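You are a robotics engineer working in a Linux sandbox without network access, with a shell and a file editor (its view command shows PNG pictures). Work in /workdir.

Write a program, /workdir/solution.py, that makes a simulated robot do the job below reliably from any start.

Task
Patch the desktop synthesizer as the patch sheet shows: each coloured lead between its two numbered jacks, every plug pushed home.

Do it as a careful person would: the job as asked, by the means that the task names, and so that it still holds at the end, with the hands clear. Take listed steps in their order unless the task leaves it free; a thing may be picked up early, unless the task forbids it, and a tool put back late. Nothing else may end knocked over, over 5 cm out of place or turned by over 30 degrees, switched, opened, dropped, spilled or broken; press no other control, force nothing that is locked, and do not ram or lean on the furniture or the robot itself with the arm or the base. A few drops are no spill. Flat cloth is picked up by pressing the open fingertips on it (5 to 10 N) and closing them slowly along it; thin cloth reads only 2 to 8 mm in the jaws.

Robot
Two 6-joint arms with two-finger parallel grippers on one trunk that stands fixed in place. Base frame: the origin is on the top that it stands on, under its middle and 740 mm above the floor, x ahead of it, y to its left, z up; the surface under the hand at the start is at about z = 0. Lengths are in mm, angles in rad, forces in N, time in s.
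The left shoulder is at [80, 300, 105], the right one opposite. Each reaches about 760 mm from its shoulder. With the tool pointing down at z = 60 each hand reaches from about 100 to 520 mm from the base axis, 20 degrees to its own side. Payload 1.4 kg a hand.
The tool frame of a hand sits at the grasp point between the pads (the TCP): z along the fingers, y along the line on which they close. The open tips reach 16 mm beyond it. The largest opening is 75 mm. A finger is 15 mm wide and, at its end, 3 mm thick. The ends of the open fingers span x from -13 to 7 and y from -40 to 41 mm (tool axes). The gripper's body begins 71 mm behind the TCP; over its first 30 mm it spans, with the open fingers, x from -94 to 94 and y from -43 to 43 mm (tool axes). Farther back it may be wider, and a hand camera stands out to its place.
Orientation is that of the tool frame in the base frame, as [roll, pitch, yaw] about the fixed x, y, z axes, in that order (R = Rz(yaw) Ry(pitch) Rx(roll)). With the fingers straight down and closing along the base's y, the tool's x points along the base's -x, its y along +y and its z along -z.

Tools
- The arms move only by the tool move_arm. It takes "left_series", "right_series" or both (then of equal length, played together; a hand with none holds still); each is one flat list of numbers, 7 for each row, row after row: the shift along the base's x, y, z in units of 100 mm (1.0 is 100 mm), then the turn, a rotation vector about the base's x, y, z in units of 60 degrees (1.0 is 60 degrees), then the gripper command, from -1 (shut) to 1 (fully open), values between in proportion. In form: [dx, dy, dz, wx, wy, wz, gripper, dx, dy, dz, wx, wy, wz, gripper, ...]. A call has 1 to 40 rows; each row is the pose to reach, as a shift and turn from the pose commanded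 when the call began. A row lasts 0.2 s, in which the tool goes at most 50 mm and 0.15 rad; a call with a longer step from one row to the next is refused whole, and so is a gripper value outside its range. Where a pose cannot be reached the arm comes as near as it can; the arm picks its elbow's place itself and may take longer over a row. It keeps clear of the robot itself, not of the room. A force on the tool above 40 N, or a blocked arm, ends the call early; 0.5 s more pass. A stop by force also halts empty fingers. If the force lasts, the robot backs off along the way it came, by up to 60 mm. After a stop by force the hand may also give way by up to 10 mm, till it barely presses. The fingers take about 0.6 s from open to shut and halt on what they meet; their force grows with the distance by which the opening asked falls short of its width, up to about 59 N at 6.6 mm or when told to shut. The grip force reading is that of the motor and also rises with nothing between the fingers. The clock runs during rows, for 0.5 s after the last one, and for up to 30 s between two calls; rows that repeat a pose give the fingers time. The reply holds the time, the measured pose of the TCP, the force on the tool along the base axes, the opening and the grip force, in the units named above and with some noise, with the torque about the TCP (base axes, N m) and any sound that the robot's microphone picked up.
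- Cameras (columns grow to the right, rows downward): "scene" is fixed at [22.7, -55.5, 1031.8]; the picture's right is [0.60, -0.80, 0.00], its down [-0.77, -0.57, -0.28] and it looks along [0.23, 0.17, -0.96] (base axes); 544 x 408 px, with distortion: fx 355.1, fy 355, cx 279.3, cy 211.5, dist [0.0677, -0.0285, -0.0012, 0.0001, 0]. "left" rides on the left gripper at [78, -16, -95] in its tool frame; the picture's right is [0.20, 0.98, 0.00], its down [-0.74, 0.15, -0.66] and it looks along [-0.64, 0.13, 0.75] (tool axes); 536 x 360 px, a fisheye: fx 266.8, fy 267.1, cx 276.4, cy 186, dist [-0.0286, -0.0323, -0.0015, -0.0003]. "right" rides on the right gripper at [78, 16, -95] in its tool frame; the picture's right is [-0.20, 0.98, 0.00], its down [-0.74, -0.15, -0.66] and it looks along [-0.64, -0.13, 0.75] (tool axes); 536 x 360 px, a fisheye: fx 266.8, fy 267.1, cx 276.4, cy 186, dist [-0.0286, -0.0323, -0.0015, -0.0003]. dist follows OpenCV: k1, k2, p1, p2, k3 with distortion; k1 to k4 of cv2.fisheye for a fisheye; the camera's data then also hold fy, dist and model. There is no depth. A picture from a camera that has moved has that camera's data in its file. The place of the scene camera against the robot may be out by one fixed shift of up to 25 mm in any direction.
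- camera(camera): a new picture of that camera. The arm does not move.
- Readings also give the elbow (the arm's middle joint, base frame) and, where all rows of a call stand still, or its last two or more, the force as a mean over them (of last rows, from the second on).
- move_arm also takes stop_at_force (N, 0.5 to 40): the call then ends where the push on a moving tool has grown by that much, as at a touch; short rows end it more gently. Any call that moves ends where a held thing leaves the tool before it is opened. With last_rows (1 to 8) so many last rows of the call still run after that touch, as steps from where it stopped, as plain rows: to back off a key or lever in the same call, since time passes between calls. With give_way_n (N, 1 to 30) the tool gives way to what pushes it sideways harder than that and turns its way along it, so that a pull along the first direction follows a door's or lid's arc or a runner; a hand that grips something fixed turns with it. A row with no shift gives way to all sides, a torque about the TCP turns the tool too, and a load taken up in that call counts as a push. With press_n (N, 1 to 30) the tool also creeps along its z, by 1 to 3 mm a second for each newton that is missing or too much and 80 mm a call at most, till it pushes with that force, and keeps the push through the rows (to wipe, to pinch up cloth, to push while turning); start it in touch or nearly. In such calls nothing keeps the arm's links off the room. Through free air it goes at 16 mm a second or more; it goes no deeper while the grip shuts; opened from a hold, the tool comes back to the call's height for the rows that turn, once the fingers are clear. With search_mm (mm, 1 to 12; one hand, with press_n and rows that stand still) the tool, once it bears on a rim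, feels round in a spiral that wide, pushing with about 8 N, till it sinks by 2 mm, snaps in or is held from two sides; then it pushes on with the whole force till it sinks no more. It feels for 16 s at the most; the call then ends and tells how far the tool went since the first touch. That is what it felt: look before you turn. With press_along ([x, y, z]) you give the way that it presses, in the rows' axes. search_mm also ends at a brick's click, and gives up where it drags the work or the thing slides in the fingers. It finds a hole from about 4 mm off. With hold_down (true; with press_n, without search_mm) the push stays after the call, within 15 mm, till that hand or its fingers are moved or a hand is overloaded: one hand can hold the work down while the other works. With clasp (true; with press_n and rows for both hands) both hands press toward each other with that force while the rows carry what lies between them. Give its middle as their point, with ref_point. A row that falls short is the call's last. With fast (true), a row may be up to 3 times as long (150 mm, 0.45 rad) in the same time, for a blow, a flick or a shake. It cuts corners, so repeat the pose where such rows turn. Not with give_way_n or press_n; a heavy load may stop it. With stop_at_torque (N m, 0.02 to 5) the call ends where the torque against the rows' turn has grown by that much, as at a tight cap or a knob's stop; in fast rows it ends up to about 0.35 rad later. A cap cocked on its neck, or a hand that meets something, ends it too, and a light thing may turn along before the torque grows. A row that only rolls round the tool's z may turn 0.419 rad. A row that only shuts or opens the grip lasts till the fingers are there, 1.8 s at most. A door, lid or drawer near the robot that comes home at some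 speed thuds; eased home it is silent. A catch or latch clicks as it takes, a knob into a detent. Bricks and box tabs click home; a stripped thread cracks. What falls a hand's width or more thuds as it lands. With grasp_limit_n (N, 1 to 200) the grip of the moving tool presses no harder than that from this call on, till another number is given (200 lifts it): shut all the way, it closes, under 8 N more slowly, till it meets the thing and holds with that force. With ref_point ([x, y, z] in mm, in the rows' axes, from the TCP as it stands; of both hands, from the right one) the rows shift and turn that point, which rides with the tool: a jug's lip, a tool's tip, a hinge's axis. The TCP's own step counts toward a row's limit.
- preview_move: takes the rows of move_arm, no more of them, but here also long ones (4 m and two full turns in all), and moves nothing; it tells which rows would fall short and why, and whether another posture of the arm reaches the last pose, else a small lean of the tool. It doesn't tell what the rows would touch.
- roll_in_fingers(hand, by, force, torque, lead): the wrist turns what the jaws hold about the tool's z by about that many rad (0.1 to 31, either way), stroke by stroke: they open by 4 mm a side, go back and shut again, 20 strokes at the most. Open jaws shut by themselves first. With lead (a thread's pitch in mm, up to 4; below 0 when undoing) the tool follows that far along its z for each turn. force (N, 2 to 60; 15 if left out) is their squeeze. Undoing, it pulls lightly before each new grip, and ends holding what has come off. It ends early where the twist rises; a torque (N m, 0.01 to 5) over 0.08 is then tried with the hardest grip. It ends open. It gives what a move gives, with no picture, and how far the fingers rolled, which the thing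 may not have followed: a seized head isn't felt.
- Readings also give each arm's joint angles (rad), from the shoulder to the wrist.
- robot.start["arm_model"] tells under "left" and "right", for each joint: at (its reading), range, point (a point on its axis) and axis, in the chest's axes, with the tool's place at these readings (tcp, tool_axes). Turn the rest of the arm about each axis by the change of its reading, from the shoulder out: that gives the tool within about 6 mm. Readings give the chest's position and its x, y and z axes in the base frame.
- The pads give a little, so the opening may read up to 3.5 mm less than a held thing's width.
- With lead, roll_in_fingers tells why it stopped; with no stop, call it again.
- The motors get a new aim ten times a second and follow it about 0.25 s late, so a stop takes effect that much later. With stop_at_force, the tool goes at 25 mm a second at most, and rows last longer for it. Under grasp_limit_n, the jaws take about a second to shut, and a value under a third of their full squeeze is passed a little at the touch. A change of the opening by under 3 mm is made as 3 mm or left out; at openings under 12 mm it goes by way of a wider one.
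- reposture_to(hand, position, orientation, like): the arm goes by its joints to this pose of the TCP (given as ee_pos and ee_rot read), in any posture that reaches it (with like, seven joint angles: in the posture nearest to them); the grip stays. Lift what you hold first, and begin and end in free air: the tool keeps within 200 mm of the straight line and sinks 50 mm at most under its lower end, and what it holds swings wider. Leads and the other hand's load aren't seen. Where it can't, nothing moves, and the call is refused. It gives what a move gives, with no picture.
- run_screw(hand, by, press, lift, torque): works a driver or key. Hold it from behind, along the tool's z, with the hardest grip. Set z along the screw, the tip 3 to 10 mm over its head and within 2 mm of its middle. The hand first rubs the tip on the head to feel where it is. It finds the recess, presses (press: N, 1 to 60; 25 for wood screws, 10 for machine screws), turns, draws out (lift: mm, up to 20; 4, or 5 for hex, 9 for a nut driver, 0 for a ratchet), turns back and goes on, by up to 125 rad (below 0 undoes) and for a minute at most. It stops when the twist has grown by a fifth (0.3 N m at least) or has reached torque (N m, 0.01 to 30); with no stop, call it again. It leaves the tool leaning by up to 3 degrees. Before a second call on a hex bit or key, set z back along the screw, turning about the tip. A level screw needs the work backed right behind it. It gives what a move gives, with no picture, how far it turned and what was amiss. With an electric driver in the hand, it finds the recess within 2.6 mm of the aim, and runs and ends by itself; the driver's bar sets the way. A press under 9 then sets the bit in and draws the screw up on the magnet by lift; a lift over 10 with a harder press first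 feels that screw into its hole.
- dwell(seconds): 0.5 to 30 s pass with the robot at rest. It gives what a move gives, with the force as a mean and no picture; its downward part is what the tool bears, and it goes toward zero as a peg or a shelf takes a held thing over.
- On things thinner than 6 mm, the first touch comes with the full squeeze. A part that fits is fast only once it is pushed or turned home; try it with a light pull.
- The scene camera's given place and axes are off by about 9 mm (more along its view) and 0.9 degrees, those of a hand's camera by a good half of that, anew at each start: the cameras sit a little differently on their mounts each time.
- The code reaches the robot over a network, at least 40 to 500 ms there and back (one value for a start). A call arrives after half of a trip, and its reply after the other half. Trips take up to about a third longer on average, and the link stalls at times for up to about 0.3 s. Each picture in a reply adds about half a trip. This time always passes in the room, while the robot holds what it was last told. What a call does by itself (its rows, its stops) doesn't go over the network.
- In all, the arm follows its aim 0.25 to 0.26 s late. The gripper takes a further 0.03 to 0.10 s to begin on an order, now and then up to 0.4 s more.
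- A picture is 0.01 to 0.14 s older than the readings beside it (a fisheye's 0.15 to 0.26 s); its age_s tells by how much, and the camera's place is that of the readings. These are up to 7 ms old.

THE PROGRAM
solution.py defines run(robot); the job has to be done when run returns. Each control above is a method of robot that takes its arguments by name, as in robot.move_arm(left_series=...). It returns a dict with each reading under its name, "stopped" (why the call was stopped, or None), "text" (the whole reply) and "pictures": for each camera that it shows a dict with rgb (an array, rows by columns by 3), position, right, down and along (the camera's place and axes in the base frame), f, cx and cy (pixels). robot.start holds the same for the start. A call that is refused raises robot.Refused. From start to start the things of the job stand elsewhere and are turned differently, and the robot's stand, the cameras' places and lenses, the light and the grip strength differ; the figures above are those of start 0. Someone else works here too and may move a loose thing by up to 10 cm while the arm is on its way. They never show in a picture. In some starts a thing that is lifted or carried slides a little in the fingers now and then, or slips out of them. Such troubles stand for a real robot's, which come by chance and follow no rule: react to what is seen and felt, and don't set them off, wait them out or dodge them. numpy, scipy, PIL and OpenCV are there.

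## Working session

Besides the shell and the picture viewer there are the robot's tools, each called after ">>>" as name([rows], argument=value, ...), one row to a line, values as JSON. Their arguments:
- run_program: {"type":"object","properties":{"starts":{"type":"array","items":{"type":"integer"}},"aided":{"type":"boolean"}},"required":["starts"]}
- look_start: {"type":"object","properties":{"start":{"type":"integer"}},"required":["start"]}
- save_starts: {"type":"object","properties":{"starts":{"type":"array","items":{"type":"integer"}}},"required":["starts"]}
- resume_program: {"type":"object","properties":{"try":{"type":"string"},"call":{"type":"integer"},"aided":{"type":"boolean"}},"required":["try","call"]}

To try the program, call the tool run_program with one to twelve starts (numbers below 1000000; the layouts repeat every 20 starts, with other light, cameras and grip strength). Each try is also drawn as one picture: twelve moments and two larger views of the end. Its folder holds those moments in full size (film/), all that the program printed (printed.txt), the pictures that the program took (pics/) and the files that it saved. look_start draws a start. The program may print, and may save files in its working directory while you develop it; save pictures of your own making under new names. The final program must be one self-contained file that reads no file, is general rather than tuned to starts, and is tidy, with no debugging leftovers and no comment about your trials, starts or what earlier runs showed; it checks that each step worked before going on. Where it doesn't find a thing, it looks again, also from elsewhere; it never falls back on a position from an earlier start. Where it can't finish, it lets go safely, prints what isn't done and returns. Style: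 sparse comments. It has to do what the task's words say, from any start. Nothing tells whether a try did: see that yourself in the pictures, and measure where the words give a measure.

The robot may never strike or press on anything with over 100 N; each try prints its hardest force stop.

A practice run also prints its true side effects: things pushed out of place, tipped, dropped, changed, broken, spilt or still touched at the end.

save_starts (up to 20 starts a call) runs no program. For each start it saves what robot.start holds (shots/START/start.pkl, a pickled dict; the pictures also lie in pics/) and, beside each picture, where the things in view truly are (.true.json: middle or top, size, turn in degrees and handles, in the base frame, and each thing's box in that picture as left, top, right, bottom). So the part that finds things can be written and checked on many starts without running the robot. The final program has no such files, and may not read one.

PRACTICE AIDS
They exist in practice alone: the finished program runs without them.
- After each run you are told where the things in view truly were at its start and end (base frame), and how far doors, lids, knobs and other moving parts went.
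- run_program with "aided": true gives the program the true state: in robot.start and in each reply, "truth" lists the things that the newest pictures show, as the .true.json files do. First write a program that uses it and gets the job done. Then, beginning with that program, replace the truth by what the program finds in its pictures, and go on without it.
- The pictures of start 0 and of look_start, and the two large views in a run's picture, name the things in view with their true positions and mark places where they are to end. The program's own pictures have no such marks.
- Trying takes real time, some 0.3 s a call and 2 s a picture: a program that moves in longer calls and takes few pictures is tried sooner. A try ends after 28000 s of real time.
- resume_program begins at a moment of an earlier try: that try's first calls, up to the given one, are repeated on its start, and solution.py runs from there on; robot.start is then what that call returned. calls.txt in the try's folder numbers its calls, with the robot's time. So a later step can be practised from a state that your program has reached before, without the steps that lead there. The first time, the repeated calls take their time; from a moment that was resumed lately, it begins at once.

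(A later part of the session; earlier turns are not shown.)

```bash
cd /workdir; cat p2_vision.py
```

```text
class View:
    """A fisheye picture and the pose of the camera that took it."""

    def __init__(self, picture, q, pose, white):
        self.rgb, self.q, self.pose = (picture['rgb'] / white).astype(np.float32), q, pose
        self.focal = np.array([picture['f'], picture['fy']])
        self.centre = np.array([picture['cx'], picture['cy']])
        self.dist = np.array(picture['dist'])

    @property
    def eye(self):
        return self.pose[:3, 3]

    def project(self, points, pose=None):
        local = out_of(self.pose if pose is None else pose, points)
        radius = np.hypot(local[..., 0], local[..., 1]) + 1e-9
        angle = np.minimum(np.arctan2(radius, local[..., 2]), 1.3)
        square, k = angle ** 2, self.dist
        bent = angle * (1 + square * (k[0] + square * (k[1] + square * (k[2] + square * k[3]))))
        return local[..., :2] * (bent / radius)[..., None] * self.focal + self.centre

    def sees(self, points):
        pixels, size = self.project(points), np.array(self.rgb.shape[1::-1])
        return (np.linalg.norm(pixels - self.centre, axis=-1) < 250) & np.all((pixels > 1) & (pixels < size - 2), -1)

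    def colours(self, points, kind=cv2.INTER_LINEAR):
        pixels = self.project(points).astype(np.float32)
        table = pixels.reshape(-1, pixels.shape[-2], 2)
        return cv2.remap(self.rgb, table, None, kind, borderMode=cv2.BORDER_REPLICATE).reshape(*pixels.shape[:-1], 3)


def grid(xs, ys, z=0.0):
    return np.stack([*np.meshgrid(xs, ys, indexing='ij'), np.full((len(xs), len(ys)), z)], -1)


def peak(scores):
    """Place of the highest score, to a fraction of a cell, and that score (0 if it lies on the border)."""
    i, j = np.unravel_index(np.argmax(scores), scores.shape)
    if not (0 < i < scores.shape[0] - 1 and 0 < j < scores.shape[1] - 1):
        return np.array([i, j], float), 0.0
    near = np.array([scores[i - 1:i + 2, j], scores[i, j - 1:j + 2]])
    curve = np.minimum(near[:, 0] - 2 * near[:, 1] + near[:, 2], -1e-6)
    return np.array([i, j]) + 0.5 * (near[:, 0] - near[:, 2]) / curve, scores[i, j]


def ring_patch(step):
    """A jack seen from above: a dark hole in a grey ring."""
    fine = np.arange(-12, 12.01, step / 4)
    radius = np.hypot(*np.meshgrid(fine, fine))
    patch = np.where(radius < 3.6, 0.12, np.where(radius < 8.8, 0.5, 1.0)).astype(np.float32)
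    return cv2.GaussianBlur(patch, (0, 0), 3.0 / step)[::4, ::4].copy()


class Panel:
    """Finds the synthesizer's panel by its jacks and by the numbers printed in front of them."""

    STEP = 0.5
    XS, YS = np.arange(-85, 62, STEP), np.arange(-185, 185.1, STEP)

    def __init__(self):
        self.marks = [(place, ring_patch(self.STEP)) for place in JACKS.values()]

    def flat(self, view, pose):
        points = into(pose, grid(self.XS, self.YS))
        return view.colours(points, cv2.INTER_CUBIC).mean(-1), view.sees(points)

    def window(self, image, place, half):
        i, j = int(round((place[0] - self.XS[0]) / self.STEP)), int(round((place[1] - self.YS[0]) / self.STEP))
        return image[i - half:i + half + 1, j - half:j + half + 1]

    def sightings(self, view, pose, reach):
        """Indices of the marks seen within `reach` of their places, and their pixels."""
        image, seen = self.flat(view, pose)
        found, pixels, cells = [], [], int(reach / self.STEP)
        for index, (place, patch) in enumerate(self.marks):
            half = len(patch) // 2
            if not self.window(seen, place, half).all():
                continue
            at, score = peak(cv2.matchTemplate(self.window(image, place, half + cells), patch, cv2.TM_CCOEFF_NORMED))
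            if score > 0.72:
                found.append(index)
                pixels.append(view.project(into(pose, place + np.r_[(at - cells) * self.STEP, 0])))
        return np.array(found, int), np.array(pixels).reshape(-1, 2)

    def places(self, indices):
        return np.array([self.marks[index][0] for index in indices]).reshape(-1, 3)

    def track(self, view, pose, slack=1.0):
        """The panel's pose as this view shows it, with the marks and pixels that bear it out, or None."""
        spread = slack * np.array([6, 6, 2.5, 0.8 * DEG, 0.8 * DEG, 1.5 * DEG])
        change = np.zeros(6)
        for reach in (12, 4):
            found, pixels = self.sightings(view, pose @ nudge(change), reach)
            if len(found) < 5:
                return None
            places = self.places(found)

            def errors(six):
                return np.r_[(view.project(into(pose @ nudge(six), places)) - pixels).ravel() / 0.5, six / spread / 2]

            for loss in ('soft_l1', 'cauchy'):
                change = least_squares(errors, change, loss=loss, x_scale=spread).x
        good = np.linalg.norm(errors(change)[:-6].reshape(-1, 2), axis=1) < 3
        dbg.mark(view, pixels[good], pix=True); dbg.mark(view, pixels[~good], (255, 0, 0), pix=True)  #D
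        dbg.log('   track', good.sum(), len(good), change[:3], np.degrees(change[3:]), float(np.median(abs(errors(change)[:-6])) / 2))  #D
        return (pose @ nudge(change), found[good], pixels[good]) if good.sum() >= 5 else None

    def search(self, view, near=None):
        """Like `track`, but looks all over the desk, or within half a column of the pose `near`."""
        points = grid(np.arange(120.0, 520), np.arange(-400.0, 400), PANEL_HEIGHT)
        scores = np.pad(cv2.matchTemplate(view.colours(points).mean(-1), ring_patch(1.0), cv2.TM_CCOEFF_NORMED), 12)
        scores = ndimage.maximum_filter(np.clip(scores - 0.55, 0, 0.25) * view.sees(points), 7)
        allowed = 1 if near is None else np.linalg.norm((points - near[:3, 3])[..., :2], axis=-1) < 24
        best, pose, result = 0, None, None
        for yaw in np.arange(-20, 21, 2) * DEG if near is None else heading(near[:3, 0]) + np.arange(-6, 7, 2) * DEG:
            for scale in (0.92, 0.96, 1.0, 1.04, 1.08):
                places = np.rint(scale * self.places(range(16)) @ turn([0, 0, yaw]).T).astype(int)
                total = allowed * sum(np.roll(scores, (-x, -y), (0, 1)) for x, y, _ in places)
                if total.max() > best:
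                    best, middle = total.max(), points.reshape(-1, 3)[np.argmax(total)]
                    pose = frame(turn([0, 0, yaw]), view.eye + (middle - view.eye) / scale)
        for _ in range(2):
            if pose is not None:
                result = self.track(view, pose, slack=4)
                pose = result and result[0]
        return result

    def learn(self, views, poses):
        """Take the printed numbers as further marks, from views of the empty panel."""
        images = []
        for view, pose in zip(views, poses):
            image, seen = self.flat(view, pose)
            paper = cv2.blur(cv2.dilate(image, np.ones((25, 25))), (41, 41))
            distance = np.linalg.norm(into(pose, grid(self.XS, self.YS)) - view.eye, axis=-1)
            images.append((image / (paper + 1), seen * ((view.eye[2] - pose[2, 3]) / distance ** 2) ** 4))
        for place in JACKS.values():
            place = place - [19, 0, 0]
            cuts = [(self.window(weight, place, 24).min(), self.window(image, place, 24)) for image, weight in images]
            cuts = [cut for weight, cut in sorted(cuts, key=lambda pair: -pair[0])[:3] if weight > 0]
            if cuts:
                self.marks.append((place, np.median(cuts, axis=0).astype(np.float32)))


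def fingertip_pixels(views, mount):
    """Where the ends of the open fingers show in the picture; they are what stays dark in all views."""
    image = np.max([view.rgb.mean(-1) for view in views], axis=0)
    pixels = []
    for tip in FINGERTIPS:
        middle, behind = views[0].project([tip, tip - [0, 0, 15]], mount)
        fine = np.arange(-32, 32, 0.25)
        table = (middle + np.stack(np.meshgrid(fine, fine), -1)).astype(np.float32)
        cut = cv2.remap(image, table, None, cv2.INTER_CUBIC)
        dark, bright = np.percentile(cut, [4, 55])
        labels, _ = ndimage.label(cut < (dark + bright) / 2)
        finger = table[labels == 1 + np.argmax(np.bincount(labels[labels > 0] - 1, minlength=1))]
        if bright < dark + 25 or not len(finger):
            return None
        reach = finger @ unit(middle - behind)
        pixels.append(finger[reach > reach.max() - 2].mean(0))
    return np.array(pixels)


def calibrate(arm, views, sightings, guess, mount, tips=None):
    """Fit the arm's joint offsets, its camera's mount and the panel's pose to views of the panel."""
    spread = np.r_[np.full(6, 2 * DEG), np.full(3, 4.0), np.full(3, 0.5 * DEG), 100, 100, 1, 20 * DEG]

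    def unpack(x):
        panel = frame(turn([0, 0, x[15]]), [guess[0, 3] + x[12], guess[1, 3] + x[13], PANEL_HEIGHT + x[14]])
        return x[:6], mount @ nudge(x[6:12]), panel

    def errors(x):
        offsets, seat, panel = unpack(x)
        misses = [view.project(into(panel, places), arm.chain.pose(view.q + offsets) @ seat) - pixels
                  for view, (places, pixels) in zip(views, sightings)]
        if tips is not None:
            misses += [views[0].project(FINGERTIPS, seat) - tips] * 6
        return np.r_[np.concatenate(misses).ravel() / 1.5, x / spread]

    fit = least_squares(errors, np.zeros(16), loss='soft_l1', x_scale=spread)
    dbg.log('calib', arm.side, len(views), 'off', np.degrees(fit.x[:6]), 'mount', fit.x[6:9], np.degrees(fit.x[9:12]), 'panel', unpack(fit.x)[2][:3, 3], float(np.degrees(fit.x[15])), 'med px', float(1.5 * np.median(abs(fit.fun[:-16]))))  #D
    arm.offsets, arm.mount, arm.panel = unpack(fit.x)
    for view in views:
        view.pose = arm.pose_at(view.q) @ arm.mount
    return 1.5 * np.median(np.abs(fit.fun[:-16]))


def likeness(rgb, colour):
    """How well colours match the named one, from 0 to 1."""
    top, span = rgb.max(-1), np.ptp(rgb, axis=-1)
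    saturation = span / (top + 8)
    if colour == 'white':
        return np.clip((0.3 - saturation) / 0.12, 0, 1) * np.clip((top - 50) / 40, 0, 1)
    red, green, blue = np.moveaxis(rgb, -1, 0)
    hue = np.arctan2(np.sqrt(3) * (green - blue), 2 * red - green - blue) / DEG
    warm = HUES[colour] < 60
    off = np.abs((hue - HUES[colour] + 180) % 360 - 180) / (9 if warm else 22)
    return np.clip(2 - off, 0, 1) * np.clip((saturation - (0.4 if warm else 0.25)) / 0.15, 0, 1)


def read_sheet(view, panel):
    """The patch drawn on the sheet that leans behind the synthesizer, as {colour: jacks}, or None."""
    plane = panel @ frame(turn([0, -70 * DEG, 0]), [BACK + 106, 0, -45])
    points = into(plane, grid(np.arange(20.0, 330), np.arange(-300.0, 300)))
    image = view.colours(points, cv2.INTER_CUBIC)
    radius = np.hypot(*np.meshgrid(np.arange(-10, 11), np.arange(-10, 11)))
    dots = [cv2.GaussianBlur(1 - np.float32(dark), (0, 0), 1.2) for dark in (radius < 7.5, abs(radius - 6.5) < 1)]
    scores = np.pad(np.max([cv2.matchTemplate(image.min(-1), dot, cv2.TM_CCOEFF_NORMED) for dot in dots], 0), 10)
    scores *= view.sees(points)
    wide, layout, best = ndimage.maximum_filter(np.clip(scores, 0, 0.75), 5), np.array(list(JACKS.values())), 0
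    for lean in np.arange(-4, 5, 2) * DEG:
        for across in np.arange(0.76, 1.05, 0.02):
            for along in across * np.array([0.9, 1.0, 1.1]):
                places = np.rint((layout * [along, across, 0]) @ turn([0, 0, lean]).T).astype(int)[:, :2]
                total = sum(np.roll(wide, (-x, -y), (0, 1)) for x, y in places)[45:-45, 175:-175]
                if total.max() > best:
                    best, cells = total.max(), places + np.unravel_index(np.argmax(total), total.shape) + [45, 175]
    patch = {}
    for jack, (i, j) in zip(JACKS, cells):
        (di, dj), score = peak(scores[i - 6:i + 7, j - 6:j + 7])
        i, j = int(round(i - 6 + di)), int(round(j - 6 + dj))
        fill = image[i - 2:i + 3, j - 2:j + 3].mean((0, 1))
        paper = np.percentile(image[i - 16:i + 17, j - 16:j + 17], 80, axis=(0, 1))
        fill = 200 * fill / paper
        names = {colour: likeness(fill, colour) for colour in HUES} | {'white': fill.min() > 165}
        dbg.mark(view, points[i, j]); dbg.log('   dot', jack, float(score), fill, max(names, key=names.get), float(max(names.values())))  #D
        if score < 0.45:
            return None
        if max(names.values()) > 0.3:
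            patch.setdefault(max(names, key=names.get), []).append(jack)
    return patch if patch and all(len(jacks) == 2 for jacks in patch.values()) else None


class Plug:
    """A plug's pose: the middle of the barrel's front face and the direction of the pin."""

    def __init__(self, front, axis, score=0.0):
        self.front, self.axis, self.score = np.asarray(front, float), np.asarray(axis, float), score

    @property
    def middle(self):
        return self.at(-BARREL / 2)

    @property
    def tip(self):
        return self.at(PIN)

    def at(self, distance):
        return self.front + np.multiply.outer(distance, self.axis)

    def moved(self, pose):
        return Plug(into(pose, self.front), pose[:3, :3] @ self.axis, self.score)


def outline_pieces(held):
    """Stretches of a plug's outline: weight, places along the axis, radius, angles round it, end it belongs to."""
    ones, pieces = np.ones(4), []
    for side in (0, np.pi):
        pieces += [(1.0, np.linspace(-11, -1.5, 4), BARREL_RADIUS, side * ones, 0),
                   (0.5, np.linspace(7, 16, 4), PIN_RADIUS, side * ones, 0),
                   (0.5, np.linspace(18, 27, 4), PIN_RADIUS, side * ones, 0),
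                   (0.8, 0 * ones, BARREL_RADIUS, np.abs(side - np.linspace(25, 55, 4) * DEG), 1)]
        if not held:
            pieces += [(1.0, np.linspace(-31, -15, 4), BARREL_RADIUS, side * ones, 0)]
    pieces += [(1.0, PIN * ones, 2.2, np.linspace(50, 130, 4) * DEG, 1)]
    if not held:
        pieces += [(1.0, -BARREL * ones, BARREL_RADIUS, np.linspace(45, 135, 4) * DEG, -1)]
    return [np.array(column) for column in zip(*pieces)]


def plug_scores(view, fronts, axes, colour, held, blur):
    """How strongly the picture shows the outline and the colour of a plug at each of these poses."""
    weights, along, radii, angles, ends = outline_pieces(held)
    fronts, axes, ends = fronts[:, None, None], axes[:, None, None], ends[:, None, None]
    spine = fronts + along[..., None] * axes
    rays = spine - view.eye
    across = unit(np.cross(axes, rays))
    bulge = -np.sign(np.sum(rays * axes, -1, keepdims=True)) * ends * np.cross(across, axes)
    radial = np.cos(angles)[..., None] * across + np.sin(angles)[..., None] * bulge
    points = spine + radii[:, None, None] * radial
    step = np.where(ends == 0, radial, 1.3 * ends * axes) * blur * np.linalg.norm(rays, axis=-1, keepdims=True)
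    contrast = np.linalg.norm((view.colours(points - step) - view.colours(points + step)).mean(2), axis=-1)
    edges = np.log1p(contrast / 15) @ weights / weights.sum()
    spots = np.array([-3, -6, -9, -12] if held else [-5, -13, -21, -29])[:, None] * axes[:, 0] + fronts[:, 0]
    paint = view.colours(np.concatenate([spots + 3 * across[:, 0], spots - 3 * across[:, 0]], 1))
    score = edges + 0.5 * likeness(paint, colour).mean(1)
    if not held:
        sleeve = view.colours(fronts[:, 0] - (BARREL + np.array([4.0, 5.5, 7.0]))[:, None] * axes[:, 0])
        score += 0.5 * np.clip(1.3 - 2 * sleeve.max(-1).min(1) / (paint.max(-1).mean(1) + 1), 0, 1)
    if len(fronts) == 1: dbg.mark(view, points, (0, 255, 0))  #D
    return score


def fit_plug(views, guess, sideways, spread, colour, held=False):
    """The plug pose near `guess` that the views show best.

    `spread` is the doubt in it: along the axis, along `sideways`, across both, then in turns about those two.
    """
    sideways = unit(sideways - (sideways @ guess.axis) * guess.axis)
    basis = np.array([guess.axis, sideways, np.cross(guess.axis, sideways)])
    random, mean, scatter = np.random.default_rng(0), np.zeros(5), np.eye(5)

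    def judge(samples, blur):
        changes = samples * spread
        axes = unit(guess.axis + np.tan(changes[:, 3:4]) * -basis[2] + np.tan(changes[:, 4:5]) * basis[1])
        fronts = guess.middle + changes[:, :3] @ basis + BARREL / 2 * axes
        scores = np.mean([plug_scores(view, fronts, axes, colour, held, blur / view.focal[0]) for view in views], 0)
        return fronts, axes, scores

    for count, blur in ((900, 3.5), (400, 3), (300, 2.5), (250, 2), (200, 1.6), (200, 1.3), (200, 1.2), (200, 1.2)):
        samples = random.multivariate_normal(mean, scatter, count).clip(-3.5, 3.5)
        merit = judge(samples, blur)[2] - 0.012 * np.sum(samples ** 2, 1)
        elite = samples[np.argsort(-merit)[:25]]
        mean, scatter = elite[:12].mean(0), 1.5 * np.cov(elite.T) + 0.1 * scatter
    fronts, axes, scores = judge(mean[None], 1.3)
    return Plug(fronts[0], axes[0], scores[0])


def spot_plugs(view, colour, height, allowed):
    """Rough poses of plugs of this colour that seem to lie with their axes at `height`, best first."""
    middle = np.r_[(view.eye + 90 * view.pose[:3, 2])[:2], height]
    steps = np.arange(-260.0, 260, 2)
    points, size = middle + grid(steps, steps), (len(steps), len(steps))
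    image = view.colours(points)
    usable = view.sees(points) & allowed(points) & (np.linalg.norm(points - middle, axis=-1) < 245)
    layers, found = np.dstack([image, likeness(image, colour) * usable]).astype(np.float32), []
    for degrees in range(0, 180, 12):
        warp = cv2.getRotationMatrix2D((size[0] / 2, size[1] / 2), degrees, 1)
        turned = cv2.warpAffine(layers, warp, size)
        strips, spots = cv2.blur(turned, (13, 1)), cv2.blur(turned[..., :3].max(-1), (2, 2))
        match = np.minimum(np.roll(strips[..., 3], 2, 0), np.roll(strips[..., 3], -2, 0))
        rows, columns = np.nonzero(match[7:-7, 13:-13] > 0.3)
        rows, columns = rows + 7, columns + 13
        body = np.mean([strips[rows + by, columns, :3] for by in (-2, 0, 2)], 0)
        flanks = np.min([np.linalg.norm(body - strips[rows + by, columns, :3], axis=-1) for by in (6, -6)], 0)
        bright, back = body.max(-1) + 20, cv2.invertAffineTransform(warp)
        for way in (1, -1):
            sleeve = np.min([spots[rows, columns - way * by] for by in (10, 11, 12)], 0)
            scores = match[rows, columns] * np.clip(flanks / bright / 0.4, 0, 1)
            scores *= 0.4 + 0.6 * np.clip(1.3 - 2 * sleeve / bright, 0, 1)
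            for index in np.argsort(-scores)[:60]:
                (j, i), (dj, di) = back @ [columns[index], rows[index], 1], way * back[:, 0]
                centre, axis = middle + [steps[0] + 2 * i, steps[0] + 2 * j, 0], np.array([di, dj, 0])
                found.append(Plug(centre + BARREL / 2 * axis, axis, scores[index]))
    plugs = []
    for plug in sorted(found, key=lambda plug: -plug.score):
        if plug.score > 0.3 and len(plugs) < 6 and all(np.linalg.norm(plug.middle - p.middle) > 16 for p in plugs):
            plugs.append(plug)
    return plugs


def paper_tint(views, panel):
    """The colour cast of a camera, from the panel's face."""
    points = into(panel, grid(np.arange(-55.0, 50, 2), np.arange(-165.0, 165, 2)))
    colours = np.concatenate([view.colours(points)[view.sees(points)] for view in views])
    colours = colours[(colours.max(1) < 250) & (colours.max(1) > 0.6 * np.median(colours.max(1)))]
    return np.median(colours / colours.mean(1, keepdims=True), axis=0)
```

```bash
cd /workdir; cat p3_job.py
```

```text
def aimed(point, yaw, tilt, distance):
    """The tool pointing at `point` from `distance` away."""
    rotation = pointing(yaw, tilt)
    return frame(rotation, point - distance * rotation[:, 2])


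def placed(rotation, part, point):
    """The tool turned by `rotation`, with its point `part` at `point`."""
    return frame(rotation, point - rotation @ part)


def upright(held, yaw, normal=UP):
    """The tool's rotation, with this heading, that has the held plug point straight into the panel."""
    rotation = pointing(yaw, slant(held))
    return turn(np.cross(rotation @ held.axis, -normal)) @ rotation


def slant(held):
    return np.arctan2(held.axis[0], held.axis[2])


def reach(held):
    return (held.front - PAD) @ held.axis


def slanted(angle, distance):
    """A plug in the fingers at this angle to them, with its barrel's face this far from the pads."""
    axis = np.array([np.sin(angle), 0, np.cos(angle)])
    return Plug(PAD + distance * axis, axis)


def crossing(eye_a, point_a, eye_b, point_b):
    """Where the second line of sight comes nearest to the first, and how near."""
    rays = np.array([unit(point_a - eye_a), -unit(point_b - eye_b)]).T
    lengths = np.linalg.lstsq(rays, eye_b - eye_a, rcond=None)[0]
    return eye_b - lengths[1] * rays[:, 1], np.linalg.norm(rays @ lengths - (eye_b - eye_a))


class Patcher:
    GRIP = 19.0

    def __init__(self, robot):
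        self.robot, readings = robot, dict(robot.start)
        self.arms = [Arm(robot, side, readings) for side in ('left', 'right')]
        self.panel = Panel()
        self.patch, self.seated = None, {}

    # Getting to know the desk

    def first_sight(self, arm):
        for x, y in ((275, 90), (275, 180), (250, 0), (330, 60), (220, 120), (330, 200)):
            arm.move(aimed(np.array([x, arm.outward * y, PANEL_HEIGHT]), -arm.outward * 20 * DEG, 15 * DEG, 135))
            view = arm.look('find')
            result = self.panel.search(view)
            if result and len(result[1]) >= 12 and {0, 7} <= set(result[1][result[1] < 16] % 8):
                return view, result
        raise Setback('the synthesizer is not in sight')

    def survey(self, arm):
        arm.opening, side = 75, arm.outward
        view, result = self.first_sight(arm)
        views, results, mount = [view], [result], arm.mount
        guess = frame(turn([0, 0, heading(result[0][:3, 0])]), np.r_[result[0][:2, 3], PANEL_HEIGHT])

        def fit(tips=None):
            sightings = [(self.panel.places(found), pixels) for _, found, pixels in results]
            calibrate(arm, views, sightings, guess, mount, tips)

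        fit()
        for y, yaw, tilt, distance in ((70, 0, 10, 90), (120, -40, 5, 80), (80, -65, 25, 90), (20, -30, 38, 90),
                                       (120, 25, 20, 80), (140, -10, -8, 50)):
            goal = aimed(into(arm.panel, [0, side * y, 0]), side * yaw * DEG, tilt * DEG, distance)
            if arm.solve(goal) is not None and arm.move(goal):
                view = arm.look('cal')
                result = self.panel.search(view, arm.panel)
                if result:
                    views.append(view)
                    results.append(result)
                    fit()
        tips = fingertip_pixels(views, mount)
        dbg.dump('tips_' + arm.side, (tips, mount, arm.mount)); dbg.mark(views[-1], tips, (255, 0, 255), pix=True)  #D
        fit(tips)
        arm.white = paper_tint(views, arm.panel)
        if len(self.panel.marks) == len(JACKS):
            tracked = [(view, self.panel.track(view, arm.panel)) for view in views]
            self.panel.learn(*zip(*[(view, result[0]) for view, result in tracked if result]))

    def read_patch(self, arm):
        for yaw, tilt, distance in ((-20, 62, 170), (-35, 68, 140), (-8, 55, 190), (-25, 72, 110)):
            goal = aimed(into(arm.panel, [BACK + 150, 0, 110]), arm.outward * yaw * DEG, tilt * DEG, distance)
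            if self.patch is None and arm.solve(goal) is not None and arm.move(goal):
                self.patch = read_sheet(arm.look('sheet'), arm.panel)
        dbg.log('patch', self.patch)  #D

    def locate(self, arm, view):
        """The panel's pose in this view, or None; the arm's own idea of it follows."""
        result = self.panel.track(view, arm.panel)
        if result:
            arm.panel = frame(turn([0, 0, heading(result[0][:3, 0])]), result[0][:3, 3])
        return result and result[0]

    def overlook(self, arm, x, y):
        """A pose from which the camera looks down on this place, given in the panel's frame."""
        point = into(arm.panel, [x, y, -35])
        for tilt, distance in ((3, 135), (12, 145), (25, 150), (38, 150)):
            for share in (0, 0.6, 1):
                goal = aimed(point, share * arm.bearing(point), tilt * DEG, distance)
                if arm.solve(goal) is not None:
                    return goal
        return None

    def park(self, arm):
        arm.opening = 0
        arm.move(self.overlook(arm, -45, arm.outward * 310))

    def sort_leads(self):
        """Pairs of an arm and a colour that lies on its side, those next to the synthesizer first."""
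        found = {}
        for arm in self.arms:
            view = arm.look('mat')
            for colour in self.patch:
                plugs = self.loose_plugs(arm, view, colour)[:2]
                if plugs:
                    distance = np.mean([abs(out_of(arm.panel, plug.middle)[1]) for plug in plugs])
                    found.setdefault(colour, []).append((sum(plug.score for plug in plugs), distance, arm.side, arm))
        leads = []
        for colour, jacks in self.patch.items():
            nearer = self.arms[int(sum(JACKS[jack][1] for jack in jacks) < 0)]
            _, distance, _, arm = max(found.get(colour, [(0, np.inf, '', nearer)]))
            leads.append((distance, colour, arm))
        return [(arm, colour) for _, colour, arm in sorted(leads)]

    # Finding and picking up a plug

    def loose_plugs(self, arm, view, colour):
        def over_panel(points):
            local = out_of(arm.panel, points)
            return (local[..., 0] > FRONT) & (local[..., 0] < BACK) & (np.abs(local[..., 1]) < CHEEK)

        def beside_panel(points):
            lifted = view.eye + (points - view.eye) * (view.eye[2] - PANEL_HEIGHT) / (view.eye[2] - 15)
            return ~over_panel(lifted) & (out_of(arm.panel, points)[..., 0] < BACK + 130)

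        standing = [view.project(into(arm.panel, JACKS[jack] + 17 * UP))
                    for jack, name in self.seated.items() if name == colour]
        plugs = []
        for height, allowed in ((15, beside_panel), (PANEL_HEIGHT + BARREL_RADIUS, over_panel)):
            for rough in spot_plugs(view, colour, height, allowed):
                if all(np.linalg.norm(view.project(rough.middle) - pixel) > 16 for pixel in standing):
                    spread = np.array([4, 3, 3, 4 * DEG, 7 * DEG])
                    plug = fit_plug([view], rough, np.cross(UP, rough.axis), spread, colour)
                    plug.front += (plug.middle - view.eye) * (height - plug.middle[2]) / (plug.middle - view.eye)[2]
                    if plug.score > 1.6: dbg.log('   plug', colour, out_of(arm.panel, plug.middle), int(np.degrees(heading(-plug.axis))), float(rough.score), float(plug.score))  #D
                    if plug.score > (2.45 if colour == 'white' else 1.85):
                        plugs.append(plug)
        plugs.sort(key=lambda plug: -plug.score)
        return [plug for index, plug in enumerate(plugs)
                if all(np.linalg.norm(plug.middle - better.middle) > 14 for better in plugs[:index])]

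    def find(self, arm, colour):
        side = arm.outward
        arm.opening = 0
        for x, y in ((-45, 300), (-30, 400), (-30, 190), (60, 300), (-110, 230), (-10, 60), (-120, 60)):
            goal = self.overlook(arm, x, side * y)
            if goal is not None and arm.move(goal):
                view = arm.look('seek')
                plugs = self.loose_plugs(arm, view, colour)
                if plugs:
                    return view, plugs
        raise Setback('not found')

    def grasp_pose(self, arm, plug):
        point = plug.at(-self.GRIP)
        for lean in (25, 20, 15, 8, 0, -10):
            grasp = placed(pointing(heading(-plug.axis), -lean * DEG), PAD, point)
            if arm.solve(grasp) is not None and arm.solve(shifted(grasp, 38 * UP)) is not None:
                return grasp
        raise Setback('the plug lies out of reach')

    def pick(self, arm, colour, view, plug):
        arm.opening = 30
        arm.move(shifted(self.grasp_pose(arm, plug), 38 * UP))
        near = arm.look('near')
        seen = fit_plug([near], plug, np.cross(UP, plug.axis), np.array([4, 3, 3, 4 * DEG, 4 * DEG]), colour)
        middle, gap = crossing(view.eye, plug.middle, near.eye, seen.middle)
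        dbg.log('   near', seen.middle, seen.axis, float(seen.score), 'cross', middle, float(gap))  #D
        if seen.score < 1.7:
            raise Setback('the plug is no longer there')
        middle = near.eye + (seen.middle - near.eye) * (plug.middle[2] - near.eye[2]) / (seen.middle - near.eye)[2]
        axis = unit(seen.axis * [1, 1, 0])
        plug = Plug(middle + BARREL / 2 * axis, axis)
        grasp = self.grasp_pose(arm, plug)
        arm.move(shifted(grasp, 16 * UP), straight=True, pace=15)
        for depth in (4, 8, 12, 16):
            arm.move(shifted(grasp, -depth * UP), straight=True, pace=8, free=False)
            dbg.log('   down', depth, arm.pose[:3, 3] - grasp[:3, 3])  #D
            if arm.pose[2, 3] > grasp[2, 3] - depth + 2.5:
                break
        arm.grip(0, rows=4, grasp_limit_n=200)
        if not 10 < arm.width < 16:
            raise Setback('the grasp missed')
        held = plug.moved(np.linalg.inv(arm.pose))
        arm.rise(arm.pose[2, 3] + 40)
        return self.in_hand(arm, arm.look('held'), colour, held, 6)

    def in_hand(self, arm, view, colour, guess, doubt):
        """The held plug in the tool's frame."""
        tool, guess = arm.pose_at(view.q), slanted(slant(guess), reach(guess))
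        spread = np.array([3, 1.0, 1.2, doubt * DEG, 1.2 * DEG])
        held = fit_plug([view], guess.moved(tool), tool[:3, 1], spread, colour, held=True).moved(np.linalg.inv(tool))
        dbg.log('   held', 'slant', float(np.degrees(slant(held))), 'side', float(np.degrees(held.axis[1])), 'reach', float(reach(held)), 'pad', held.at(-reach(held)), 'tip', held.tip, 'score', float(held.score))  #D
        if not 10 < arm.width < 16 or held.score < 1.2:
            raise Setback('the plug slipped')
        return held

    def lay_down(self, arm):
        """Put a held plug back beside the synthesizer, and lift the open hand clear."""
        if arm.opening == 0 and arm.width > 3:
            point = into(arm.panel, [-40, arm.outward * 270, -35])
            rest = placed(pointing(-arm.outward * 20 * DEG, -25 * DEG), PAD, point + 30 * UP)
            arm.rise(150)
            arm.move(arm.raised(rest, 70), rest)
        arm.grip(30, grasp_limit_n=200)
        arm.rise(150)

    # Standing the plug up in the fingers

    def approach(self, arm, jack, held):
        """A heading with which the arm can push the held plug into the jack, or None."""
        hole = into(arm.panel, JACKS[jack])
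        for share in (0.3, 0.55, 0.8, 1.0, 0.0):
            yaw = share * arm.bearing(hole)
            poses = [placed(upright(held, yaw), held.tip, hole + height * UP) for height in (25, -PIN)]
            if all(arm.solve(pose, 5 * DEG) is not None for pose in poses):
                return yaw
        return None

    def stand_up(self, arm, colour, jack, held):
        angles = [angle for angle in np.arange(15, 50, 5) * DEG
                  if self.approach(arm, jack, slanted(angle - 4 * DEG, reach(held))) is not None]
        if not angles:
            raise Setback('the jack is out of reach')
        for _ in range(3):
            if slant(held) > angles[0] + 13 * DEG:
                held = self.pivot(arm, colour, held, angles[0])
        if slant(held) > angles[0] + 18 * DEG:
            raise Setback('the plug would not stand up')
        return held

    def pivot(self, arm, colour, held, tilt):
        """Hold the plug lightly and swing the hand round its tip, which rests against the cheek."""
        length, leans = reach(held) + PIN, np.linspace(slant(held) - tilt, 0, 7)

        def sweep(x, oblique):
            normal = arm.panel[:3, 1] * arm.outward
            yaw = heading(normal) - arm.outward * oblique
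            foot = into(arm.panel, [x, arm.outward * (CHEEK + PIN_RADIUS), -22])
            poses = [placed(pointing(yaw, tilt), PAD, foot + length * (np.sin(lean) * level(yaw) + np.cos(lean) * UP)
                            + 3 * part * UP - (4 + 4 * part) * level(yaw))
                     for lean, part in zip(leans, np.linspace(0, 1, 7))]
            return shifted(poses[0], 14 * normal), poses, normal

        options = [(x, oblique * DEG) for oblique in (15, 25, 35, 45) for x in (-30, 10, 50)]
        for option in options:
            ready, poses, normal = sweep(*option)
            if all(arm.solve(pose, 4 * DEG) is not None for pose in (shifted(ready, 35 * UP), poses[0], poses[-1])):
                break
        else:
            raise Setback('the cheek is out of reach')
        dbg.log('pivot', option[0], float(np.degrees(option[1])), float(np.degrees(tilt)))  #D
        arm.move(shifted(ready, 35 * UP))
        self.locate(arm, arm.look('cheek'))
        ready, poses, normal = sweep(*option)
        arm.move(ready, straight=True, pace=20)
        arm.grip(0, rows=2, grasp_limit_n=3)
        arm.move(*poses, straight=True, pace=7, free=False)
        arm.insist(poses[-1])
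        arm.grip(0, rows=2, grasp_limit_n=200)
        arm.move(shifted(arm.pose, 8 * normal + 8 * UP), shifted(arm.pose, 10 * normal + 45 * UP),
                 straight=True, pace=20, free=False)
        return self.in_hand(arm, arm.look('stood'), colour, slanted(tilt + 5 * DEG, reach(held)), 9)

    # Plugging in

    def landing(self, arm, q, held, panel):
        """How far the shoulder must drop to bring the tip to the panel, and where it lands in the panel's frame."""
        drop = 0.0
        for _ in range(3):
            there = q + drop * np.eye(6)[1]
            tip = into(arm.pose_at(there), held.tip)
            way = arm.chain.jacobian(there + arm.offsets, tip)[:3, 1] @ panel[:3, :3]
            drop -= out_of(panel, tip)[2] / way[2]
        return drop, out_of(panel, into(arm.pose_at(q + drop * np.eye(6)[1]), held.tip)), -way[2]

    def line_up(self, arm, held, panel, target):
        """Trim the wrist till lowering the shoulder alone would land the tip on the target."""
        for _ in range(6):
            miss = (target - self.landing(arm, arm.q, held, panel)[1])[:2]
            if np.linalg.norm(miss) < 0.6:
                break
            trims = np.eye(6)[3:5] * 0.01
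            effects = np.array([(self.landing(arm, arm.q + trim, held, panel)[1] - target)[:2] + miss
                                for trim in trims])
            arm.follow([arm.q + np.linalg.solve(effects.T, miss) @ trims], hold=0)
        dbg.log('   miss', miss, _)  #D

    def sight_panel(self, arm, tag):
        view = arm.look(tag)
        panel = self.locate(arm, view)
        if panel is None:
            raise Setback('the panel is hidden')
        return view, panel

    def plug_in(self, arm, colour, jack, held):
        yaw = self.approach(arm, jack, held)
        if yaw is None:
            raise Setback('the jack is out of reach')

        def over(panel, offset):
            return placed(upright(held, yaw, panel[:3, 2]), held.tip, into(panel, JACKS[jack] + offset))

        def tip_offset(panel):
            return out_of(panel, into(arm.pose, held.tip)) - JACKS[jack]

        # Between two columns the panel is blank, so that the pin's end shows clearly against it.
        side = -arm.outward if jack - arm.outward in self.seated else arm.outward
        blank = np.array([4, side * 21, 0]) + 16 * (UP - level(yaw))
        arm.move(arm.raised(arm.pose, 25), arm.raised(over(arm.panel, blank), 60), over(arm.panel, blank))
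        for shifts in ([(0, 0), (0, 0), (1.5, 0), (-1.5, 0)], [(0, 0), (0, 0), (0, 1.5), (0, -1.5)]):
            view, panel = self.sight_panel(arm, 'show')
            held = self.in_hand(arm, view, colour, held, 4)
            arm.move(over(panel, 12 * UP), over(panel, 7 * UP), straight=True, pace=12)
            for shift in shifts:
                panel = self.sight_panel(arm, 'hover')[1]
                self.line_up(arm, held, panel, JACKS[jack] + [*shift, 0])
                drop, _, lever = self.landing(arm, arm.q, held, panel)
                shoulder = np.eye(6)[1] / lever
                arm.follow(list(arm.q + np.outer(np.linspace(0.3, 1, 4) * (drop * lever + 9), shoulder)), free=False)
                if tip_offset(panel)[2] < -3:
                    arm.follow([arm.q + 6 * shoulder], free=False)
                view, panel = self.sight_panel(arm, 'land')
                dbg.log('landed', colour, jack, tip_offset(panel), arm.force); dbg.mark(view, [into(panel, JACKS[jack]), into(arm.pose, held.tip)], (255, 0, 0))  #D
                if tip_offset(panel)[2] < -7:
                    return self.push_home(arm, jack, held, panel, yaw)
                # The tip rests on the panel, which tells how far from the camera it really is.
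                eye, height = arm.mount[:3, 3], out_of(panel, view.eye)[2]
                held = Plug(held.front + (held.tip - eye) * (height / (height - tip_offset(panel)[2]) - 1), held.axis)
                dbg.log('   fixed', tip_offset(panel))  #D
                arm.follow([arm.q - 8 * shoulder], free=False)
            arm.move(over(panel, 14 * UP), over(panel, blank), straight=True, pace=12)
        raise Setback('the pin did not find the hole')

    def push_home(self, arm, jack, held, panel, yaw):
        """Push straight down the jack; the soft joints are preloaded for each force, so that the tool keeps its line."""
        arm.snapped = False
        for force in (3, 8, 13, 18, 22, 26, 30, 34):
            depth = out_of(panel, into(arm.pose, held.tip))[2]
            tip = into(panel, JACKS[jack] + max(depth - 10, -PIN - 5) * UP)
            q = arm.nearest(placed(upright(held, yaw, panel[:3, 2]), held.tip, tip), arm.q)
            load = arm.chain.jacobian(q + arm.offsets, tip)[:3].T @ (-force * panel[:3, 2])
            aim = q + arm.sag + np.sign(q - arm.q) * arm.play + load / JOINT_STIFFNESS
            arm.command(list(np.linspace(arm.aim, aim, 4)[1:]))
            dbg.log('   push', force, out_of(panel, into(arm.pose, held.tip)) - JACKS[jack], arm.force)  #D
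            if arm.snapped:
                break
        arm.command([arm.q + arm.sag] * 2)
        arm.grip(30)
        arm.look('let')  #D
        arm.move(shifted(arm.pose, 30 * UP - 12 * level(yaw)), arm.raised(shifted(arm.pose, -45 * level(yaw)), 85),
                 straight=True, pace=25, free=False)
        return arm.snapped

    def connect(self, arm, colour, jack):
        view, plugs = self.find(arm, colour)
        plug = min(plugs[:2], key=lambda plug: plug.middle[0] * self.first)
        dbg.log('PICK', colour, jack, out_of(arm.panel, plug.middle), int(np.degrees(heading(-plug.axis))))  #D
        held = self.pick(arm, colour, view, plug)
        held = self.stand_up(arm, colour, jack, held)
        snapped = self.plug_in(arm, colour, jack, held)
        self.seated[jack] = colour
        dbg.say('IN', colour, jack, snapped)  #D

    def run(self):
        self.first = 1 if int(self.robot.start['left_ee_pos'][0] * 10) % 2 else -1  #D
        dbg.say('first', self.first)  #D
        for arm in self.arms:
            arm.move(aimed(np.array([275, arm.outward * 320, 20]), 0, 10 * DEG, 150))
        for arm in self.arms:
            self.survey(arm)
            self.read_patch(arm)
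            self.park(arm)
        for arm, colour in self.sort_leads():
            for jack in sorted(self.patch[colour], key=lambda jack: -arm.outward * JACKS[jack][1]):
                for _ in range(2):
                    try:
                        self.connect(arm, colour, jack)
                        break
                    except Setback as why:
                        dbg.say('SETBACK', colour, jack, why); dbg.scene(self.robot, 'setback')  #D
                        self.lay_down(arm)
                arm.opening = 0  #D
                self.park(arm)
                dbg.scene(self.robot, f'{colour}{jack}')  #D


def run(robot):
    Patcher(robot).run()
```

```bash
cd /workdir; cat dbg.py sh.py sc.py off.py build.py; cat /tmp/st.py; ls runs; nproc
```

```text
import numpy as np, pickle, cv2, os, time
np.set_printoptions(precision=1,suppress=True,linewidth=200)
N=[0]; CALL=[0]; T=[0.]; ON=os.path.basename(os.getcwd())!='workdir'; LAST={}
def fmt(a): return ' '.join(f'{x:.2f}' if isinstance(x,(float,np.floating)) else str(x) for x in a)
def log(*a):
    s=f'[{T[0]:.1f}] '+fmt(a)
    if ON: open('log.txt','a').write(s+'\n')
    else: print(s)
def say(*a): log(*a); print(f'[{T[0]:.0f}]',fmt(a))
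def move(arm,r):
    T[0]=r['t']
    extra=[l for l in r['text'].split('\n') if not any(l.startswith(k) for k in ('t:','left_','right_','chest','left joints','right joints'))]
    log('   mv',arm.side[0],arm.pose[:3,3],'lag',np.degrees(arm.aim-arm.q),'F',arm.force,'w',arm.width,*extra)
def picture(arm,view,pic,tag):
    view.n=N[0]; N[0]+=1; log('   pic',view.n,arm.side[0],tag)
    if ON:
        os.makedirs('d',exist_ok=True)
        pickle.dump(dict(pic=pic,q=view.q,pose=view.pose,side=arm.side,tag=tag,tool=arm.pose,mount=arm.mount,offsets=arm.offsets,panel=arm.panel,white=arm.white,t=T[0]),open(f'd/{view.n:03d}.pkl','wb'))
def mark(view,P,col=(0,255,0),pix=False):
    if ON: pickle.dump((view.n,np.asarray(P).reshape(-1,2) if pix else view.project(np.asarray(P,float).reshape(-1,3)),col),open('marks.pkl','ab'))
def dump(name,obj):
    if ON: pickle.dump(obj,open(name+'.pkl','wb'))
def scene(robot,tag=''):
    r=robot.camera(camera='scene'); n=N[0]; N[0]+=1; log('   pic',n,'s',tag)
    pickle.dump(dict(pic=r['pictures']['scene'],side='scene',tag=tag,t=T[0]),open(f'd/{n:03d}.pkl','wb'))
    if r.get('truth'):
        t=r['truth']; t=t['things'] if isinstance(t,dict) else t
        log('   truth',[(x['name'][:3],x['centre'],x.get('tilt')) for x in t if 'plug' in x['name']])
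# sh.py RUN cols scale [crop=x0,y0,x1,y1] [nomark] sel...   sel: number, a:b, or tag
import sys,pickle,glob,numpy as np,cv2
from mont import mont
run=sys.argv[1]; cols=int(sys.argv[2]); sc=float(sys.argv[3]); sel=sys.argv[4:]
crop=[list(map(int,a[5:].split(','))) for a in sel if a.startswith('crop=')]; nomark='nomark' in sel
sel=[a for a in sel if not a.startswith('crop=') and a!='nomark']
ims=[];lab=[]
for rd in sorted(glob.glob(f'runs/{run}')):
    fs=sorted(glob.glob(rd+'/d/*.pkl')); M={}
    try:
        f=open(rd+'/marks.pkl','rb')
        while True:
            n,p,c=pickle.load(f); M.setdefault(n,[]).append((p,c))
    except Exception: pass
    idx=[]
    for a in sel:
        if ':' in a: idx+=list(range(len(fs)))[slice(*[int(v) if v else None for v in a.split(':')])]
        elif a.lstrip('-').isdigit(): idx.append(int(a)%len(fs))
        else: idx+=[int(l.split()[2]) for l in open(rd+'/log.txt') if '   pic ' in l and l.split()[-1]==a]
    for i in idx:
        d=pickle.load(open(fs[i],'rb')); im=np.ascontiguousarray(d['pic']['rgb'][:,:,::-1]); H,W=im.shape[:2]; hand=d['side']!='scene'
        if hand: im=np.ascontiguousarray(im[::-1,::-1])
        x0,y0,x1,y1=crop[0] if crop and hand else (0,0,W,H)
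        im=cv2.resize(im[y0:y1,x0:x1],None,fx=sc,fy=sc,interpolation=cv2.INTER_CUBIC if sc>1 else cv2.INTER_AREA)
        for p,c in ([] if nomark else M.get(i,[])):
            for u,v in p:
                if np.isfinite(u+v) and abs(u)+abs(v)<5000: cv2.circle(im,(int(((W-1-u-x0+.5)*sc-.5)*16),int(((H-1-v-y0+.5)*sc-.5)*16)),16 if sc>=1 else 12,c[::-1],-1,cv2.LINE_AA,4)
        ims.append(im);lab.append(f"{rd.split('start')[1]}:{i} {d['tag']} {d['side'][0]}")
mont(ims,cols,'v/m.png',1,lab)
# sc.py RUN cols scale sel... : scene pictures, rectified to a top view (x up, y left)
import sys,pickle,glob,numpy as np,cv2
from mont import mont
run=sys.argv[1]; cols=int(sys.argv[2]); sc=float(sys.argv[3]); sel=sys.argv[4:]
ims=[];lab=[]
for rd in sorted(glob.glob(f'runs/{run}')):
    L=[(int(l.split()[2]),l.split()[-1]) for l in open(rd+'/log.txt') if '   pic ' in l and l.split()[3]=='s']
    if sel:
        out=[]
        for a in sel:
            if ':' in a: out+=L[slice(*[int(v) if v else None for v in a.split(':')])]
            elif a.lstrip('-').isdigit(): out.append(L[int(a)])
            else: out+=[x for x in L if x[1].startswith(a)]
        L=sorted(set(out))
    for i,tag in L:
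        p=pickle.load(open(f'{rd}/d/{i:03d}.pkl','rb'))['pic']
        xs=np.arange(600,90,-1/sc); ys=np.arange(580,-540,-1/sc)
        P=np.stack([*np.meshgrid(xs,ys,indexing='ij'),np.full((len(xs),len(ys)),30.)],-1)-p['position']
        R=np.array([p['right'],p['down'],p['along']]); c=P@R.T; u=c[...,:2]/c[...,2:]; r2=(u**2).sum(-1,keepdims=True); k=p['dist']
        px=(u*(1+k[0]*r2+k[1]*r2**2)*[p['f'],p['fy']]+[p['cx'],p['cy']]).astype(np.float32)
        ims.append(cv2.remap(np.ascontiguousarray(p['rgb'][:,:,::-1]),px,None,cv2.INTER_CUBIC)); lab.append(f"{rd.split('start')[1]}:{i} {tag}")
mont(ims,cols,'v/m.png',1,lab)
from src import *
import pickle,glob,re
import dbg
dbg.log=lambda *a:None
ST=pickle.load(open('/workdir/shots/0/start.pkl','rb'))
def load(run,tags=None,side=None):
    out=[]; lag={}; last={}
    for l in open(f'/workdir/runs/{run}/log.txt'):
        m=re.search(r'mv (.) .*?lag \[(.*?)\]',l)
        if m: last[m[1]]=np.array(m[2].split(),float)
        m=re.search(r'pic (\d+) (.) ?(.*)',l)
        if m and m[2]!='s' and (tags is None or m[3].strip() in tags) and (side is None or side[0]==m[2]):
            d=pickle.load(open(f'/workdir/runs/{run}/d/{int(m[1]):03d}.pkl','rb')); v=View(d['pic'],d['q'],d['pose'],d.get('white',np.ones(3))); v.d=d; v.n=int(m[1]); v.lag=last.get(m[2]); out.append(v)
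    return out
def arm(side):
    class R: start=ST; camera=lambda camera: ST
    a=Arm(R,side,dict(ST)); a.look(); return a
def panel_of(run):
    P=Panel(); V=load(run,['cal','find'],'left'); T=[(v,P.search(v)) for v in V]; P.learn(*zip(*[(v,r[0]) for v,r in T if r])); return P
import sys,re
parts=['p1_core.py','p2_vision.py',sys.argv[2] if len(sys.argv)>2 else 'p3_job.py']
s=''.join(open(p).read() for p in parts)
if len(sys.argv)>1 and sys.argv[1]=='final':
    s='\n'.join(l for l in s.split('\n') if not l.rstrip().endswith('#D'))
    s=re.sub(r"\.look\('[^']*'\)",'.look()',s).replace("look(self, tag='')",'look(self)').replace('Refused as why:','Refused:')
    assert 'dbg' not in s
open('solution.py','w').write(s); open('src.py','w').write(s); compile(s,'s','exec'); print(len(s.split('\n')),'lines')
import glob,re,sys
for rd in sorted(glob.glob(f'/workdir/runs/{sys.argv[1]}')):
    out=[];cur=''
    for l in open(rd+'/log.txt'):
        if 'PICK' in l: cur=' '.join(l.split()[2:4])+':'
        m=re.search(r'held slant (\S+)',l)
        if m: cur+=' s%d'%float(m[1])
        m=re.search(r'landed \S+ \d+ \[(.*?)\]',l)
        if m: v=list(map(float,m[1].split())); cur+=' (%.0f,%.0f,%.0f)'%tuple(v)
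        if '   push' in l: cur+='p'
        if ' IN ' in l or 'SETBACK' in l:
            if '(' in cur: out.append(cur+' '+l.split()[-1][:1])
            cur=''
    print(rd[-7:],' | '.join(out))
002_start0
003_start0
004_start0
005_start0
006_start0
007_start0
008_start0
009_start0
010_start0
010_start10
010_start4
011_start0
011_start10
011_start13
011_start14
011_start2
011_start3
011_start4
011_start8
012_start0
012_start10
012_start13
012_start2
012_start3
012_start8
013_start0
013_start10
013_start8
014_start0
014_start10
014_start13
014_start3
014_start5
014_start8
015_start0
2
```

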